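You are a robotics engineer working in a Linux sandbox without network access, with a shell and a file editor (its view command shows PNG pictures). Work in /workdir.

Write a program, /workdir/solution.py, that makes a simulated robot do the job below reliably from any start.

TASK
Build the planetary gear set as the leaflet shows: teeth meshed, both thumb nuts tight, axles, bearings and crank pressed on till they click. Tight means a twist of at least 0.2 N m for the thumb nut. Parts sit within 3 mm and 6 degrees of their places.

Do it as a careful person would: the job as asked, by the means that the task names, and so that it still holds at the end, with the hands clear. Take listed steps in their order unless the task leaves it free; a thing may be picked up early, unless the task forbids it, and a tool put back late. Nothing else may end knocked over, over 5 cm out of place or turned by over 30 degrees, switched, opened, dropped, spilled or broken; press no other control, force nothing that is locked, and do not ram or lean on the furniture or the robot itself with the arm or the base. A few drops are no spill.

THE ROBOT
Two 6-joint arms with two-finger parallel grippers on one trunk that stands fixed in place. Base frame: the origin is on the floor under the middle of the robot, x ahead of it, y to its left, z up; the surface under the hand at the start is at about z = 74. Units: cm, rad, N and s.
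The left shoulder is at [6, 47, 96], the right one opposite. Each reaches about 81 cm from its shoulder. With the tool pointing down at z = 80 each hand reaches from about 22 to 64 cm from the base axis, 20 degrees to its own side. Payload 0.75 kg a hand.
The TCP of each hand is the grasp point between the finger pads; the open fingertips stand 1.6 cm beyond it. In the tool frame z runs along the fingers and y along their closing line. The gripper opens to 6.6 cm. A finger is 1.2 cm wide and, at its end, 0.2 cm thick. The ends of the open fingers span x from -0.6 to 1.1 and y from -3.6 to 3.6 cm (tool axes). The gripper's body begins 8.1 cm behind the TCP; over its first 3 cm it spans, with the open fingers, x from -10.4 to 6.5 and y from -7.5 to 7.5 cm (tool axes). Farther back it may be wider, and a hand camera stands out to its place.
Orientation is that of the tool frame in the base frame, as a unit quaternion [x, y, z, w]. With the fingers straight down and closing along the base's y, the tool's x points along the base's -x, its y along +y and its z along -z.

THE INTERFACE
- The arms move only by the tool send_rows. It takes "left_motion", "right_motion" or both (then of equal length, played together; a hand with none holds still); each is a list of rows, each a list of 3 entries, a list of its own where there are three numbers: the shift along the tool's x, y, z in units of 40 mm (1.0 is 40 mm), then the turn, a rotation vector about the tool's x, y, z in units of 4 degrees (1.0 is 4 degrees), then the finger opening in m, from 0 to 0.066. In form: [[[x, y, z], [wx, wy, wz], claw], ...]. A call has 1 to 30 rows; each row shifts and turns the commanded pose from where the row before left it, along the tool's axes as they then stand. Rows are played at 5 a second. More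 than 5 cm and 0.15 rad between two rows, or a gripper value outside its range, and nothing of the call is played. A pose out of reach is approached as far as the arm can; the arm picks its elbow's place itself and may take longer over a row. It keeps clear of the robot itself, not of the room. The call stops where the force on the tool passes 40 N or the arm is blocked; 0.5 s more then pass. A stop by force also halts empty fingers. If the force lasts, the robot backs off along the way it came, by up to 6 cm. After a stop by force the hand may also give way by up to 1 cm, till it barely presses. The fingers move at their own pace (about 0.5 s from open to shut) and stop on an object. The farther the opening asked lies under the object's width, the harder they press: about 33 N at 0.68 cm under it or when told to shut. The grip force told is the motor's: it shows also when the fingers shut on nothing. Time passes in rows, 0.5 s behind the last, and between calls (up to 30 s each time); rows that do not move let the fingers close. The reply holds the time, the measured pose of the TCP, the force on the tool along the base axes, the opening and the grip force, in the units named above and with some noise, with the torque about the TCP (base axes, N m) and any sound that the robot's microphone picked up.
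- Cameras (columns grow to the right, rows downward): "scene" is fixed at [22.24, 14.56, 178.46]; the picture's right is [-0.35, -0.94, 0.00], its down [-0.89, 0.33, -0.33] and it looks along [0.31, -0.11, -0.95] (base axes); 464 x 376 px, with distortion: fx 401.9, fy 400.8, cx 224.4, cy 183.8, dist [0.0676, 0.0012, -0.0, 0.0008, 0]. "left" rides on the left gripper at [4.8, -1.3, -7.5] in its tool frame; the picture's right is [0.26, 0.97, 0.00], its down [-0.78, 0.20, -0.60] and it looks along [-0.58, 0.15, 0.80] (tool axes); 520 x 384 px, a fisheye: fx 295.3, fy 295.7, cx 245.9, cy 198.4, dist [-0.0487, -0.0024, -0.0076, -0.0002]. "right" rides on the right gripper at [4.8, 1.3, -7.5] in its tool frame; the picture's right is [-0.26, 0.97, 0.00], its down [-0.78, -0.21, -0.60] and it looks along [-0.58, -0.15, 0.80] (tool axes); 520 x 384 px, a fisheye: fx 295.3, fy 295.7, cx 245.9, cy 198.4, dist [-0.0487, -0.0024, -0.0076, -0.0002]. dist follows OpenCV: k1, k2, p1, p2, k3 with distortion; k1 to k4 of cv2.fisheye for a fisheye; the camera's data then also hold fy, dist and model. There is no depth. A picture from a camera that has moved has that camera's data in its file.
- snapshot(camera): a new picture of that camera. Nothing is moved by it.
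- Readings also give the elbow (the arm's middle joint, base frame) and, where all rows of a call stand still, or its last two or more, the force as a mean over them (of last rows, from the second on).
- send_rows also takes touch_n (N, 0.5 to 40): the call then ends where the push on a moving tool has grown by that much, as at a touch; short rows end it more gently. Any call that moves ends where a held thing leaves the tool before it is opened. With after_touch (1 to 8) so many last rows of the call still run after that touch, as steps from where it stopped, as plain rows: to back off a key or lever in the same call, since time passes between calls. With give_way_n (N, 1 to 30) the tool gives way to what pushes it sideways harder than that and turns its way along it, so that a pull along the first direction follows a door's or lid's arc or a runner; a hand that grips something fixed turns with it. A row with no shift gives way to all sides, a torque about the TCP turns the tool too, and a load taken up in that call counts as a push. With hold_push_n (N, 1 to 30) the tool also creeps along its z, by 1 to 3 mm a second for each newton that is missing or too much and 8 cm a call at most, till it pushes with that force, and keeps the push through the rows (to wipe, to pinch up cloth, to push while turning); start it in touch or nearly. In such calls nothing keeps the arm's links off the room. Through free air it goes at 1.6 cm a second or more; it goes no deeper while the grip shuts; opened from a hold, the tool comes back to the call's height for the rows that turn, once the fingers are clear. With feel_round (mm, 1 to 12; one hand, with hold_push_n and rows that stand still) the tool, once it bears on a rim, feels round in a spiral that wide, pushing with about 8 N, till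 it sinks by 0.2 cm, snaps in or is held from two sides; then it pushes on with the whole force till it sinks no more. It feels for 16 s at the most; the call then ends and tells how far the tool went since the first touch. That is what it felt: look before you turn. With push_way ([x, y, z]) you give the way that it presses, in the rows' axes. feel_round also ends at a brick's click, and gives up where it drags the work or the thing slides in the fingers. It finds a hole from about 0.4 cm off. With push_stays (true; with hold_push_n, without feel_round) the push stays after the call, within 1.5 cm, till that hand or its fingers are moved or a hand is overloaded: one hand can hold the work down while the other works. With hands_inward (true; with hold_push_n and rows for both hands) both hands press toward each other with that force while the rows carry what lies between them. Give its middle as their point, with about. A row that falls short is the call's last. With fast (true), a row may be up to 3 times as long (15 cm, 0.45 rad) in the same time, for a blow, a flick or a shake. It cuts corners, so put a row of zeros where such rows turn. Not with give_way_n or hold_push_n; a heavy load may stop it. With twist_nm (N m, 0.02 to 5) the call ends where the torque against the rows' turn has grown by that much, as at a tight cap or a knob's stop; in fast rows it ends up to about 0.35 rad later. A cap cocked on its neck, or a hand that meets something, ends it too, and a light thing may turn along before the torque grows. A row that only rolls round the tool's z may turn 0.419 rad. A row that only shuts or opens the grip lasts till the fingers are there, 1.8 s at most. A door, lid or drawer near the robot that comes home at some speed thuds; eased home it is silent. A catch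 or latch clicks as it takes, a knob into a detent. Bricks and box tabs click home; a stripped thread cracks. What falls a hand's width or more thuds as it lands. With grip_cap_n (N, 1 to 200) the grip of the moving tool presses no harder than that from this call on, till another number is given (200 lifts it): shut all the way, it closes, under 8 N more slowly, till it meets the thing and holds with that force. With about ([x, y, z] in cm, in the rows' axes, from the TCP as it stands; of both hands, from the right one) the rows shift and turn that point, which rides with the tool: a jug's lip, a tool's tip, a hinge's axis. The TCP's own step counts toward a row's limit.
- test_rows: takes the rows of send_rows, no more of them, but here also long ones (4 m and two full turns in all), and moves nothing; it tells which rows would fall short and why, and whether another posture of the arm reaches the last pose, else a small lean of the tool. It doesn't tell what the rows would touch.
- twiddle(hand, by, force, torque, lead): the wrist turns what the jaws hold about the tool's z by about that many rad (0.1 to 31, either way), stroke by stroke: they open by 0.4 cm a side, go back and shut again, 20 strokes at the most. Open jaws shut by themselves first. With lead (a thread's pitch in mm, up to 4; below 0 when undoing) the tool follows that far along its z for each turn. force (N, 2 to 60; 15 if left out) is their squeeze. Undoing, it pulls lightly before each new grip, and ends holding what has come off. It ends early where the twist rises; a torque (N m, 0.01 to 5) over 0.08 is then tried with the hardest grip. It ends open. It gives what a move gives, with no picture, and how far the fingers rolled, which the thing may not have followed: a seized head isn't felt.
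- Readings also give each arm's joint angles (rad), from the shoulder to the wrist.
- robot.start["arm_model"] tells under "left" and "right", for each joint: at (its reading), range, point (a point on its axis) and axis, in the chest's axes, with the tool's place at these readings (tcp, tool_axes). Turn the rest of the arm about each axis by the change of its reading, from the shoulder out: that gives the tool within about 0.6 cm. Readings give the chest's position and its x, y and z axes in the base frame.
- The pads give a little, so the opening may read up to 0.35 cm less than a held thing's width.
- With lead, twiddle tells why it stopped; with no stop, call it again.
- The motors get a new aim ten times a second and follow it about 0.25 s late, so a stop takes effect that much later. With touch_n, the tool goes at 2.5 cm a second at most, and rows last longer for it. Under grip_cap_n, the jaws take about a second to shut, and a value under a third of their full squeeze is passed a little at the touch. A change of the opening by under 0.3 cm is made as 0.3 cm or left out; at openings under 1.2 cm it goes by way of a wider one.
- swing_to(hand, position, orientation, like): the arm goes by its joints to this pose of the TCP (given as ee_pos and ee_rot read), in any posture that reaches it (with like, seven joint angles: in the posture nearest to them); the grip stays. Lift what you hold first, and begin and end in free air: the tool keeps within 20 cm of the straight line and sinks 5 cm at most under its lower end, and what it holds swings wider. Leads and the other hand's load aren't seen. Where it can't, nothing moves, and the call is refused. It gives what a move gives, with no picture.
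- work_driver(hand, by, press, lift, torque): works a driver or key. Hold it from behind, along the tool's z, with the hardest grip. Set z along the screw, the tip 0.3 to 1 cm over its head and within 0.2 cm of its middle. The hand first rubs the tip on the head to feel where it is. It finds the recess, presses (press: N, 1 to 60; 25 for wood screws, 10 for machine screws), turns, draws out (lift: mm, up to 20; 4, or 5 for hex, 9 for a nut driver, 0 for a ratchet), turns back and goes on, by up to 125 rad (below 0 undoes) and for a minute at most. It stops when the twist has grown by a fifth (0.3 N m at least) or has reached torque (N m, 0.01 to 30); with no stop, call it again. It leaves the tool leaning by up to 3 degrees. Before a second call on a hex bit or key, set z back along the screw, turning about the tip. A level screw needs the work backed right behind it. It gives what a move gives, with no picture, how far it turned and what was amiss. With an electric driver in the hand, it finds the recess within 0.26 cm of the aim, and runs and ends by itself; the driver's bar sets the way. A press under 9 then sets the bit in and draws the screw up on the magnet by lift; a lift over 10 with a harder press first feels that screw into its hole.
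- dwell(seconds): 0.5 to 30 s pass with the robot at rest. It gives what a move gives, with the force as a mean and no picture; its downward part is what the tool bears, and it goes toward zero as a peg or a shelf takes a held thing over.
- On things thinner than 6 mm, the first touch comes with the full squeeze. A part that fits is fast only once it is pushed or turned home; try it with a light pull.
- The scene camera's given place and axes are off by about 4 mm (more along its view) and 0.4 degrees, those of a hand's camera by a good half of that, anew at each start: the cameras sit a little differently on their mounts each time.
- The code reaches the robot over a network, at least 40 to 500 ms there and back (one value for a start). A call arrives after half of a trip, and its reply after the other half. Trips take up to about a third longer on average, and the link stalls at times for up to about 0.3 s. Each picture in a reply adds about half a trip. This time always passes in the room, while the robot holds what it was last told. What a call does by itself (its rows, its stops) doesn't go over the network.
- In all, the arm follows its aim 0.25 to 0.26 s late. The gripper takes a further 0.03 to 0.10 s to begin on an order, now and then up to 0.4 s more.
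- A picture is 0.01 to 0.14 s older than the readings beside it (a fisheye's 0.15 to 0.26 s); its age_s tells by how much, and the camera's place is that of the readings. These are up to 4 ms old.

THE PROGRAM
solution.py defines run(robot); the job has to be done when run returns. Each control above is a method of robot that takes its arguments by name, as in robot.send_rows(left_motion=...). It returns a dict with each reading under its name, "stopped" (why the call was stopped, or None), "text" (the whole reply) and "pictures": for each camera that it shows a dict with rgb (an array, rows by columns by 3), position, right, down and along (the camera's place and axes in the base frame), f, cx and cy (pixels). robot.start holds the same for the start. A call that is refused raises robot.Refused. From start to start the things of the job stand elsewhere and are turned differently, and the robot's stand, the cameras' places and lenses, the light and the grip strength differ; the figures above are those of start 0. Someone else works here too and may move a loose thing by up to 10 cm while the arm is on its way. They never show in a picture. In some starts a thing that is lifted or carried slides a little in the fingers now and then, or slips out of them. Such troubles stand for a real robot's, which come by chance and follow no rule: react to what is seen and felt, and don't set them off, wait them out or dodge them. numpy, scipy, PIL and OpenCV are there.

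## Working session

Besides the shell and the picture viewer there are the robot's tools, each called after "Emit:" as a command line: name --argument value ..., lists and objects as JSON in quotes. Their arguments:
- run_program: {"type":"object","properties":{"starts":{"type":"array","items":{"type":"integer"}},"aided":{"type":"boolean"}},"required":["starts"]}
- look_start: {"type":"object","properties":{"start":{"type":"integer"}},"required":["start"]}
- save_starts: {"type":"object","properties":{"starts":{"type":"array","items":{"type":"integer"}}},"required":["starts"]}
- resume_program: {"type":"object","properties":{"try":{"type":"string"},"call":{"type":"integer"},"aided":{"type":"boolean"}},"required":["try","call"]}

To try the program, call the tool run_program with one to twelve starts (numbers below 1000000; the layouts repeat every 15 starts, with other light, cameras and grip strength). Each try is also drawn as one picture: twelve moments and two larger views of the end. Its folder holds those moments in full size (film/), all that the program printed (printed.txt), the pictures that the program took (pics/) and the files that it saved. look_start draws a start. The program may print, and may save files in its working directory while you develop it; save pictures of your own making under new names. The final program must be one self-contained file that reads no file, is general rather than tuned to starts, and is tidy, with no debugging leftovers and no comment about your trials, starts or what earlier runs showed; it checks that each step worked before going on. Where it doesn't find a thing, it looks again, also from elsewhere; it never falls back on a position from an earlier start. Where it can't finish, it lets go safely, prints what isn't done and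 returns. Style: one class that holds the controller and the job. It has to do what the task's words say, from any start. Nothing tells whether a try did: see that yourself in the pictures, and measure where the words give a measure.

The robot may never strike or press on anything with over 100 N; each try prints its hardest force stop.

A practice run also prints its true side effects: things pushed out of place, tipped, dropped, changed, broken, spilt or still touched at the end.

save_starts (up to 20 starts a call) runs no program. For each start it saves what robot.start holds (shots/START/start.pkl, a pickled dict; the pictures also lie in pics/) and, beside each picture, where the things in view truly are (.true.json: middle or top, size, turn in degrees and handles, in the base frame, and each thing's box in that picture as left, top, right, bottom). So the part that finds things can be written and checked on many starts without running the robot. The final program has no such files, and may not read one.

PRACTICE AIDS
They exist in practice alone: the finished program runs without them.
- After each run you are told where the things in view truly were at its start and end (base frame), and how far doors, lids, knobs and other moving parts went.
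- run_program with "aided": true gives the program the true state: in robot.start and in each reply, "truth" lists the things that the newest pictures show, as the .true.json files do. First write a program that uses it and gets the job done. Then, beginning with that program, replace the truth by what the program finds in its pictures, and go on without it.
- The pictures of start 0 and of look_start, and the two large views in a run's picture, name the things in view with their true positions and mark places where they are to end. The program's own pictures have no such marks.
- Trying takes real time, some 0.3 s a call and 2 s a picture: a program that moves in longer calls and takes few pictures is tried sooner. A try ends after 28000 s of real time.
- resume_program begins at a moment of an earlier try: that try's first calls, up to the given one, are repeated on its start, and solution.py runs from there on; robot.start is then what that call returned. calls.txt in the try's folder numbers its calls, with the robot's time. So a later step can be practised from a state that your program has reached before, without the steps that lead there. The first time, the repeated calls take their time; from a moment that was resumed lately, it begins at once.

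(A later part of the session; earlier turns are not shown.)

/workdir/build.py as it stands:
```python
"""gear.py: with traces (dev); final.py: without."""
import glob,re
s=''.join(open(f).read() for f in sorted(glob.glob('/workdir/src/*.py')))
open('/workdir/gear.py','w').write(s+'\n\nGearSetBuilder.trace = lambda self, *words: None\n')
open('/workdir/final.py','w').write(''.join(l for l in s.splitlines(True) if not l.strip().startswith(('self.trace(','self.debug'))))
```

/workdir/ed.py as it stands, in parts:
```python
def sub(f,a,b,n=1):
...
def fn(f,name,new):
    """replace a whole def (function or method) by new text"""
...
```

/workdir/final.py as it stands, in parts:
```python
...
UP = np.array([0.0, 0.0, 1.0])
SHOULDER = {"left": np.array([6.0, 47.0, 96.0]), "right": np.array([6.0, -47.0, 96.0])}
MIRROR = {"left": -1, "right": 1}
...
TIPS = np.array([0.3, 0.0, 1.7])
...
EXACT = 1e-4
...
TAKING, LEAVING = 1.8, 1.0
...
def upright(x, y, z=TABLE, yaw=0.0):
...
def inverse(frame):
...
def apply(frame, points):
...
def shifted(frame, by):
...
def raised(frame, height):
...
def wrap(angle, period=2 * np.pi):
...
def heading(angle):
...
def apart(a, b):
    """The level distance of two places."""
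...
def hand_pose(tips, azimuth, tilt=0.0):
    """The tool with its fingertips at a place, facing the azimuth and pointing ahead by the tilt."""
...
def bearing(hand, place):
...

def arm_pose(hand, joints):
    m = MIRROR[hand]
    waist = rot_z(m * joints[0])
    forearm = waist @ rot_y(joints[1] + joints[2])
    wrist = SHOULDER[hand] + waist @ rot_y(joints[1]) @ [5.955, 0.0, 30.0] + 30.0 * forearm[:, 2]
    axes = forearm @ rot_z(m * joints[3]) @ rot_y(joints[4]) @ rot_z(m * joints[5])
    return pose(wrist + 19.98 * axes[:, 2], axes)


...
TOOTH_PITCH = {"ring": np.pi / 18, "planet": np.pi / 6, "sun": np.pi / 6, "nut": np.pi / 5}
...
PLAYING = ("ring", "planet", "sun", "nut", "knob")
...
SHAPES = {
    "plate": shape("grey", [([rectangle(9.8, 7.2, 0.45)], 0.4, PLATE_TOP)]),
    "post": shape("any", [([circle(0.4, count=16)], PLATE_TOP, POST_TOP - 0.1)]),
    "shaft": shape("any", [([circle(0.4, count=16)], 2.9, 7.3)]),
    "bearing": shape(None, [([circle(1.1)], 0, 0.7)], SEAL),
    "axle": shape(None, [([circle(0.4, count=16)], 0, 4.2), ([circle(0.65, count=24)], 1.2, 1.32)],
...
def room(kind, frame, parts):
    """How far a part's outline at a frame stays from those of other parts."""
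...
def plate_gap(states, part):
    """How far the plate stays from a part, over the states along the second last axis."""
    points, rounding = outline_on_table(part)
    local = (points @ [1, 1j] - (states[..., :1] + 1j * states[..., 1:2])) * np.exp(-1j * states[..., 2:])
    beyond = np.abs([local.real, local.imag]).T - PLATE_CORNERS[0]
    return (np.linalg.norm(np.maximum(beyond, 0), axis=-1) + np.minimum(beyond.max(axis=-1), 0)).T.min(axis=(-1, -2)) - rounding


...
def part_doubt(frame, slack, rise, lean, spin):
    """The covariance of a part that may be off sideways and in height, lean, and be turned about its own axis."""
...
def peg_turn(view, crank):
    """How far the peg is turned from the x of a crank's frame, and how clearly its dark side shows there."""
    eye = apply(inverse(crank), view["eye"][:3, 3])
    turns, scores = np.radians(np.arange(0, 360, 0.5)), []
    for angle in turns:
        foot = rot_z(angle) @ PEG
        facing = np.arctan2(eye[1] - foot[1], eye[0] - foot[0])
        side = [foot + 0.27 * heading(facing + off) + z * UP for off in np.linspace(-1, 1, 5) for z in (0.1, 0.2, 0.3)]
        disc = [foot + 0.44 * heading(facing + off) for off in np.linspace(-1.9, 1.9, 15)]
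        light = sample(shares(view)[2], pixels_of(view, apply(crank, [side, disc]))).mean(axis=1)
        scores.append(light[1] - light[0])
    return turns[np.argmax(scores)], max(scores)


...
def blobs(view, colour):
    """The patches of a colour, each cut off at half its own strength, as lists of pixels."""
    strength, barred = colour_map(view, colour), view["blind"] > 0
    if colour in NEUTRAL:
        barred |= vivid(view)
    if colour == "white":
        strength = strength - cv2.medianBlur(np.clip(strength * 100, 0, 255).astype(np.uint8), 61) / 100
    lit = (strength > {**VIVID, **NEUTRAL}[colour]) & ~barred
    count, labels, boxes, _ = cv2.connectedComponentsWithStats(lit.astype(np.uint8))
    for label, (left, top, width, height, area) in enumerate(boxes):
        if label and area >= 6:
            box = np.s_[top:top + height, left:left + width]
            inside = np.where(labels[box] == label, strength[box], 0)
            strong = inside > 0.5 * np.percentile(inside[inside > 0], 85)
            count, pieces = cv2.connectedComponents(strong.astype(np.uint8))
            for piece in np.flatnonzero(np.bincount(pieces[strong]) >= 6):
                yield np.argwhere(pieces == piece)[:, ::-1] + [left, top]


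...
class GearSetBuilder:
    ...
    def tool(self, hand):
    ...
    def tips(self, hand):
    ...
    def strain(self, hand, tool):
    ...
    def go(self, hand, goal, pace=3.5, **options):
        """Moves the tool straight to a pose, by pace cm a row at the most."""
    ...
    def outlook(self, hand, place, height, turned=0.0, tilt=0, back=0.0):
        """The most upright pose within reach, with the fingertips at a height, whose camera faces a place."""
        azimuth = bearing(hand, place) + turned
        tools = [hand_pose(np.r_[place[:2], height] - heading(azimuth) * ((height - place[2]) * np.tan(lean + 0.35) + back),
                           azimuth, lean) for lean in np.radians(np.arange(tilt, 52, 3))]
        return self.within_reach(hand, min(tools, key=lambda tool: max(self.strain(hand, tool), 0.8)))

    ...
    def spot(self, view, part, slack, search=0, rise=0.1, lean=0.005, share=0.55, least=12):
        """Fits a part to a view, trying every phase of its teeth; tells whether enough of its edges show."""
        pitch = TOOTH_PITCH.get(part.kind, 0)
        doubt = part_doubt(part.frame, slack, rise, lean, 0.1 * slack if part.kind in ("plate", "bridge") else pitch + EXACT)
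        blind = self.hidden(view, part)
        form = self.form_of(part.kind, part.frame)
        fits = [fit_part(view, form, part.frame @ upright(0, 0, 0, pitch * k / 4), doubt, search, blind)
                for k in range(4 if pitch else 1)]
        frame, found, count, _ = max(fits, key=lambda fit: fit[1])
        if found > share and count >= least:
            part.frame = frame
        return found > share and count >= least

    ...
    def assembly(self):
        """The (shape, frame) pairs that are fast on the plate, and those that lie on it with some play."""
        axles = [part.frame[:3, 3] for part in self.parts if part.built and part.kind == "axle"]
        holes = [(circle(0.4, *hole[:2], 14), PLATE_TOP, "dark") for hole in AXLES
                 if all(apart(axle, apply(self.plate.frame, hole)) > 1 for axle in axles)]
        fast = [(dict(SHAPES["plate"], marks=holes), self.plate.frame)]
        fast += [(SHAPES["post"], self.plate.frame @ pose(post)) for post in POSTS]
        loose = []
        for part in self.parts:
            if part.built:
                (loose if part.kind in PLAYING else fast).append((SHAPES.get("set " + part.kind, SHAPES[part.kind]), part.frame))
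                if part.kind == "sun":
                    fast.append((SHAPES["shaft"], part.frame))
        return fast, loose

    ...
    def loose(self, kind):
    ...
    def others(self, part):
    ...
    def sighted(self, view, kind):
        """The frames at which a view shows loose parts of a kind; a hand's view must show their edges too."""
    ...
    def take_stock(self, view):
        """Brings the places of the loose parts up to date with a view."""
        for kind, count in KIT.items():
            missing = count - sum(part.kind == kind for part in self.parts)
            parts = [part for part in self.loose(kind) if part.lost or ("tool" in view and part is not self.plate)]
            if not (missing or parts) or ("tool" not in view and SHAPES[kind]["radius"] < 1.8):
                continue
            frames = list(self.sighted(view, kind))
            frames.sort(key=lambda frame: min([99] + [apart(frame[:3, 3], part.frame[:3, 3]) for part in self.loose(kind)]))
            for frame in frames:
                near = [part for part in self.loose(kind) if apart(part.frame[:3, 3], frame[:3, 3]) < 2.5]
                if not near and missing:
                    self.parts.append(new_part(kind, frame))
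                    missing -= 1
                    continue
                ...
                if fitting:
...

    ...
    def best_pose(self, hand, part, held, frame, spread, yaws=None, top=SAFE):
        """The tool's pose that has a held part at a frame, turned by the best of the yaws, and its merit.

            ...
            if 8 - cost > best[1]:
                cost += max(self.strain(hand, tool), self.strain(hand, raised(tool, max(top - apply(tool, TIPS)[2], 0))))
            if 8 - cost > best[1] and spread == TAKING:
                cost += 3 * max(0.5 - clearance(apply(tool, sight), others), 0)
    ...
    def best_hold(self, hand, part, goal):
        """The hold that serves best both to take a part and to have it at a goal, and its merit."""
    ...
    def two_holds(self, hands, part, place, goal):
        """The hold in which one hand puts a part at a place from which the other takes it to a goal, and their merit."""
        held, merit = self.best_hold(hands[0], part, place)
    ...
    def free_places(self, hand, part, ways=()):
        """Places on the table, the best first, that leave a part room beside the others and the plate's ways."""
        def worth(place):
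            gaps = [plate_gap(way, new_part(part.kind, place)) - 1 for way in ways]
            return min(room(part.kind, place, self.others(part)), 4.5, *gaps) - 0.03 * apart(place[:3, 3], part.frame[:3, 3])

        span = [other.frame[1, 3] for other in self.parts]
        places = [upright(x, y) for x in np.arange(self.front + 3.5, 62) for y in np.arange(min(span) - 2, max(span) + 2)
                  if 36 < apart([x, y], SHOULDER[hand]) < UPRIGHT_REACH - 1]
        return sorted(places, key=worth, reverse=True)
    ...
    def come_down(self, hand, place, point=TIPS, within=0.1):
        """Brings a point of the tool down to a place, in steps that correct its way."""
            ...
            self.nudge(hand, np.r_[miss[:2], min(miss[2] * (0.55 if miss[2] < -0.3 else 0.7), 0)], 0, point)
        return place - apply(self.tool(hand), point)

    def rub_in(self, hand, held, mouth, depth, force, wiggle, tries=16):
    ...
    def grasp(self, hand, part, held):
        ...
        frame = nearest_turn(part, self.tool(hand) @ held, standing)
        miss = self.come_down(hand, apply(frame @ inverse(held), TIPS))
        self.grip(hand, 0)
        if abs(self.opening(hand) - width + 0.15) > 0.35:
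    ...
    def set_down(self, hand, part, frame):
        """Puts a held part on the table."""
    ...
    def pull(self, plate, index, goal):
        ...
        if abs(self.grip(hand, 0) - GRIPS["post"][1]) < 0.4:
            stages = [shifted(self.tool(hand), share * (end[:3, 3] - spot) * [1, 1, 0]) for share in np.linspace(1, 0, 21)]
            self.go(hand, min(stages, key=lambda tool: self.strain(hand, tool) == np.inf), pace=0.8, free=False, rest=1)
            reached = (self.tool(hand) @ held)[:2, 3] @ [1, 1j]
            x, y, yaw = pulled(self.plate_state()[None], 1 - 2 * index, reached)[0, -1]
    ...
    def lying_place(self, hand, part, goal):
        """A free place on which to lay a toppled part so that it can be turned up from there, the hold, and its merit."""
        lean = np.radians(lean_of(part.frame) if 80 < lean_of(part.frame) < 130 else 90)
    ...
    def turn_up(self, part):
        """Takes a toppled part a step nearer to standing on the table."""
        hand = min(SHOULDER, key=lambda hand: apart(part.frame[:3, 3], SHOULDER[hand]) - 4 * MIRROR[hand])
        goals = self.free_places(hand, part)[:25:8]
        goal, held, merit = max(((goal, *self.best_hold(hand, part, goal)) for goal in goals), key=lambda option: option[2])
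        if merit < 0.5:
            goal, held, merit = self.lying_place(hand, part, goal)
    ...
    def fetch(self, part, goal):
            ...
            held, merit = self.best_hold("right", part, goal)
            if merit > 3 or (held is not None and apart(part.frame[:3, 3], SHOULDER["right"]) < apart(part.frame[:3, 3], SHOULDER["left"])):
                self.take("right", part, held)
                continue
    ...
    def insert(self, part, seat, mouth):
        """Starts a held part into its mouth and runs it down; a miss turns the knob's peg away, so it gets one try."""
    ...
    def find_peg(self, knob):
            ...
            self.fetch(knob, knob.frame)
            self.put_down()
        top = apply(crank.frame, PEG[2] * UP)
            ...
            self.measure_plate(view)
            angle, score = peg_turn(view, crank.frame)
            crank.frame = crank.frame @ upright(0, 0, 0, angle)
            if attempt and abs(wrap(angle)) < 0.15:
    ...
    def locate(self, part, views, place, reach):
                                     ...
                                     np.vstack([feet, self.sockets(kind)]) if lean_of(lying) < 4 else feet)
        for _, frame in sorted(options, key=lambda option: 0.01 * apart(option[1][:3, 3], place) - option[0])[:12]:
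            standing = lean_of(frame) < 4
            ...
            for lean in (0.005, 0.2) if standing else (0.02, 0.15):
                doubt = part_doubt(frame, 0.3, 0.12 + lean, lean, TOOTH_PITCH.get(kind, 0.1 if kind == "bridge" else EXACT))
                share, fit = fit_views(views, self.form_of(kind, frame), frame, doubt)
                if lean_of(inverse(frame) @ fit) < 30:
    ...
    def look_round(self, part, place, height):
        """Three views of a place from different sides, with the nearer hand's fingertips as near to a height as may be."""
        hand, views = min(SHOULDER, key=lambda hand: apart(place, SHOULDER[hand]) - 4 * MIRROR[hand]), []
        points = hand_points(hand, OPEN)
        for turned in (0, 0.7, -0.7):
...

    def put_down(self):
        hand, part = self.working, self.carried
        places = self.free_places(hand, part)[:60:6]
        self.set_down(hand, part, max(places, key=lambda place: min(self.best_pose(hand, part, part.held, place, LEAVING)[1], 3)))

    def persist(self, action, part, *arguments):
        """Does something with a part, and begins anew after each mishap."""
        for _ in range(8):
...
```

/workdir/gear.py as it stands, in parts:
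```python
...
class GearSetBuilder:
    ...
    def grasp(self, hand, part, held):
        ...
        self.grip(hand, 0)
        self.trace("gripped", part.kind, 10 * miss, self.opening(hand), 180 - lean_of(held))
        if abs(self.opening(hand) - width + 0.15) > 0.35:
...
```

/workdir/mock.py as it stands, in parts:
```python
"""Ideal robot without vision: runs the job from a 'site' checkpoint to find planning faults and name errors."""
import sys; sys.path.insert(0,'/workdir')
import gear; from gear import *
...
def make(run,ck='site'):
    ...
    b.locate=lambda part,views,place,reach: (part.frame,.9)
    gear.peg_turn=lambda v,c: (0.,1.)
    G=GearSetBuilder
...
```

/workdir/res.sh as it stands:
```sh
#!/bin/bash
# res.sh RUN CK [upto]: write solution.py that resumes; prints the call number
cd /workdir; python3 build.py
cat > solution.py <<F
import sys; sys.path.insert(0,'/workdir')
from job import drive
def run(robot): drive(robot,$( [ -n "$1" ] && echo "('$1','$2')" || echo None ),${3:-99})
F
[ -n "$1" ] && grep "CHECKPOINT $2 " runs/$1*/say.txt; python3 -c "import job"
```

```bash
cd /workdir; cat > /tmp/e.py <<'E'
import sys; sys.path.insert(0,'/workdir')
from ed import *
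sub('b','''    return (np.linalg.norm(np.maximum(beyond, 0), axis=-1) + np.minimum(beyond.max(axis=-1), 0)).T.min(axis=(-1, -2)) - rounding
''','''    gaps = np.linalg.norm(np.maximum(beyond, 0), axis=-1) + np.minimum(beyond.max(axis=-1), 0)
    return gaps.T.min(axis=(-1, -2)) - rounding
''')
sub('c','''            count, pieces = cv2.connectedComponents(strong.astype(np.uint8))''','''            pieces = cv2.connectedComponents(strong.astype(np.uint8))[1]''')
sub('c','''    count, labels, boxes, _ = cv2''','''    _, labels, boxes, _ = cv2''')
sub('c','''    """How far the peg is turned from the x of a crank's frame, and how clearly its dark side shows there."""''','''    """How far the peg is turned from the x of a crank's frame, told by its dark side."""''')
sub('c','''    return turns[np.argmax(scores)], max(scores)''','''    return turns[np.argmax(scores)]''')
sub('c','''    eye = apply(inverse(crank), view["eye"][:3, 3])
''','''    eye = apply(inverse(crank), view["eye"][:3, 3])
''')
sub('g','''            angle, score = peg_turn(view, crank.frame)
            self.trace("peg", np.degrees(wrap(angle)), score)''','''            angle = peg_turn(view, crank.frame)
            self.trace("peg", np.degrees(wrap(angle)))''')
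sub('e','''        return place - apply(self.tool(hand), point)
''','')
sub('e','''        miss = self.come_down(hand, apply(frame @ inverse(held), TIPS))
''','''        self.come_down(hand, apply(frame @ inverse(held), TIPS))
''')
sub('e','''part.kind, 10 * miss, self.opening''','''part.kind, 10 * (apply(frame @ inverse(held), TIPS) - self.tips(hand)), self.opening''')
sub('d','''        azimuth = bearing(hand, place) + turned
        tools = [hand_pose(np.r_[place[:2], height] - heading(azimuth) * ((height - place[2]) * np.tan(lean + 0.35) + back),
                           azimuth, lean) for lean in np.radians(np.arange(tilt, 52, 3))]
''','''        azimuth, above = bearing(hand, place) + turned, height - place[2]
        tools = [hand_pose(place + above * UP - (above * np.tan(lean + 0.35) + back) * heading(azimuth), azimuth, lean)
                 for lean in np.radians(np.arange(tilt, 52, 3))]
''')
sub('d','''        doubt = part_doubt(part.frame, slack, rise, lean, 0.1 * slack if part.kind in ("plate", "bridge") else pitch + EXACT)
''','''        spin = 0.1 * slack if part.kind in ("plate", "bridge") else pitch + EXACT
        doubt = part_doubt(part.frame, slack, rise, lean, spin)
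''')
sub('d','''                (loose if part.kind in PLAYING else fast).append((SHAPES.get("set " + part.kind, SHAPES[part.kind]), part.frame))
''','''                form = SHAPES.get("set " + part.kind, SHAPES[part.kind])
                (loose if part.kind in PLAYING else fast).append((form, part.frame))
''')
sub('d','''            frames = list(self.sighted(view, kind))
            frames.sort(key=lambda frame: min([99] + [apart(frame[:3, 3], part.frame[:3, 3]) for part in self.loose(kind)]))
            for frame in frames:
''','''            known = np.array([part.frame[:3, 3] for part in self.loose(kind)]).reshape(-1, 3)
            for frame in sorted(self.sighted(view, kind), key=lambda frame: apart(frame[:3, 3], known).min(initial=99)):
''')
sub('e','''                cost += max(self.strain(hand, tool), self.strain(hand, raised(tool, max(top - apply(tool, TIPS)[2], 0))))
''','''                lifted = raised(tool, max(top - apply(tool, TIPS)[2], 0))
                cost += max(self.strain(hand, tool), self.strain(hand, lifted))
''')
sub('e','''"""The hold in which one hand puts a part at a place from which the other takes it to a goal, and their merit."""''','''"""The hold in which one hand puts a part where the other can take it to a goal, and the merit of both."""''')
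sub('e','''            return min(room(part.kind, place, self.others(part)), 4.5, *gaps) - 0.03 * apart(place[:3, 3], part.frame[:3, 3])
''','''            least = min(room(part.kind, place, self.others(part)), 4.5, *gaps)
            return least - 0.03 * apart(place[:3, 3], part.frame[:3, 3])
''')
sub('e','''        places = [upright(x, y) for x in np.arange(self.front + 3.5, 62) for y in np.arange(min(span) - 2, max(span) + 2)
                  if 36 <''','''        places = [upright(x, y) for x in np.arange(self.front + 3.5, 62)
                  for y in np.arange(min(span) - 2, max(span) + 2) if 36 <''')
sub('f','''            stages = [shifted(self.tool(hand), share * (end[:3, 3] - spot) * [1, 1, 0]) for share in np.linspace(1, 0, 21)]
            self.go(hand, min(stages, key=lambda tool: self.strain(hand, tool) == np.inf), pace=0.8, free=False, rest=1)
''','''            way = (end[:3, 3] - spot) * [1, 1, 0]
            stages = [shifted(self.tool(hand), share * way) for share in np.linspace(1, 0, 21)]
            farthest = min(stages, key=lambda tool: self.strain(hand, tool) == np.inf)
            self.go(hand, farthest, pace=0.8, free=False, rest=1)
''')
sub('g','''"""A free place on which to lay a toppled part so that it can be turned up from there, the hold, and its merit."""''','''"""A free place to lay a toppled part at, from which it can be turned up; the hold, and its merit."""''')
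sub('g','''        goals = self.free_places(hand, part)[:25:8]
        goal, held, merit = max(((goal, *self.best_hold(hand, part, goal)) for goal in goals), key=lambda option: option[2])
''','''        options = [(goal, *self.best_hold(hand, part, goal)) for goal in self.free_places(hand, part)[:25:8]]
        goal, held, merit = max(options, key=lambda option: option[2])
''')
sub('g','''        hand = min(SHOULDER, key=lambda hand: apart(part.frame[:3, 3], SHOULDER[hand]) - 4 * MIRROR[hand])
''','''        hand = nearer_hand(part.frame[:3, 3])
''')
sub('g','''            if merit > 3 or (held is not None and apart(part.frame[:3, 3], SHOULDER["right"]) < apart(part.frame[:3, 3], SHOULDER["left"])):
''','''            if merit > 3 or (held is not None and part.frame[1, 3] < 0):
''')
sub('a','''def arm_pose(hand, joints):''','''def nearer_hand(place):
    """The hand that has the shorter way to a place, with a leaning to the right one, which does the mounting."""
    return min(SHOULDER, key=lambda hand: apart(place, SHOULDER[hand]) - 4 * MIRROR[hand])


def arm_pose(hand, joints):''')
sub('h','''        hand, views = min(SHOULDER, key=lambda hand: apart(place, SHOULDER[hand]) - 4 * MIRROR[hand]), []
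''','''        hand, views = nearer_hand(place), []
''')
sub('h','''"""Three views of a place from different sides, with the nearer hand's fingertips as near to a height as may be."""''','''"""Three views of a place from different sides, with the fingertips as near to a height as may be."""''')
sub('h','''                doubt = part_doubt(frame, 0.3, 0.12 + lean, lean, TOOTH_PITCH.get(kind, 0.1 if kind == "bridge" else EXACT))
''','''                doubt = part_doubt(frame, 0.3, 0.12 + lean, lean, spin)
''')
sub('h','''        for _, frame in sorted(options, key=lambda option: 0.01''','''        spin = TOOTH_PITCH.get(kind, 0.1 if kind == "bridge" else EXACT)
        for _, frame in sorted(options, key=lambda option: 0.01''')
fn('h','put_down','''    def put_down(self):
        """Puts the carried part on the first free place that the hand serves well."""
        hand, part = self.working, self.carried
        places = self.free_places(hand, part)[:60:6]
        merits = [min(self.best_pose(hand, part, part.held, place, LEAVING)[1], 3) for place in places]
        self.set_down(hand, part, places[np.argmax(merits)])
''')
E
python3 /tmp/e.py; sed -i 's/gear.peg_turn=lambda v,c: (0.,1.)/gear.peg_turn=lambda v,c: 0./' mock.py; python3 build.py; python3 lint.py; awk 'length>120 {print FNR": "$0}' final.py; python3 mock.py 043_start34 043_start32; ./res.sh; cat solution.py; grep -n "outlook(" src/*.py | cut -c1-170
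```

```text
unused top ['run']
unused methods ['__init__'] dups set()
clash set() unknown set()
1450:                   for y in np.arange(min(span) - 2, max(span) + 2) if 36 < apart([x, y], SHOULDER[hand]) < UPRIGHT_REACH - 1]
043_start34 19 ok 770 j5 0.30 14s be12 ax24 ax16 ax28 ax28 pl12 pl16 pl12 pl16 pl12 pl16 pl12 pl16 be16 []
043_start32 19 ok 677 j5 0.43 8s ax12 ax16 ri32 sl24 br36 []
import sys; sys.path.insert(0,'/workdir')
from job import drive
def run(robot): drive(robot,None,99)
src/d_control.py:205:    def outlook(self, hand, place, height, turned=0.0, tilt=0, back=0.0):
src/d_control.py:369:                self.travel(hand, self.outlook(hand, self.plate.frame[:3, 3], *stand))
src/d_control.py:431:                self.travel(hand, self.outlook(hand, np.array([x, -y * MIRROR[hand], TABLE]), 95))
src/d_control.py:442:            self.travel(hand, self.outlook(hand, sun.frame[:3, 3] + [2, aside, 0], 91, turned))
src/g_job.py:233:            self.travel(hand, self.outlook(hand, place, height, turned), OPEN, height)
src/h_top.py:9:            self.travel(hand, self.outlook(hand, place, 91, turned))
src/h_top.py:63:            tools = [self.outlook(hand, place, level, turned) for level in np.arange(height, 92)]
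```

```bash
cd /workdir; cat > /tmp/e.py <<'E'
import sys; sys.path.insert(0,'/workdir')
from ed import *
sub('e','''        places = [upright(x, y) for x in np.arange(self.front + 3.5, 62)
                  for y in np.arange(min(span) - 2, max(span) + 2) if 36 <''','''        xs, ys = np.arange(self.front + 3.5, 62), np.arange(min(span) - 2, max(span) + 2)
        places = [upright(x, y) for x in xs for y in ys if 36 <''')
E
python3 /tmp/e.py; ./res.sh; python3 lint.py; awk 'length>120 {print FNR": "$0}' final.py; python3 mock.py 043_start63
```

```text
unused top ['run']
unused methods ['__init__'] dups set()
clash set() unknown set()
043_start63 19 ok 787 j5 0.37 15s ax16 ax24 ax28 ax24 pl12 pl12 pl12 pl12 pl12 pl12 pl12 pl12 su16 be12 kn12 []
```

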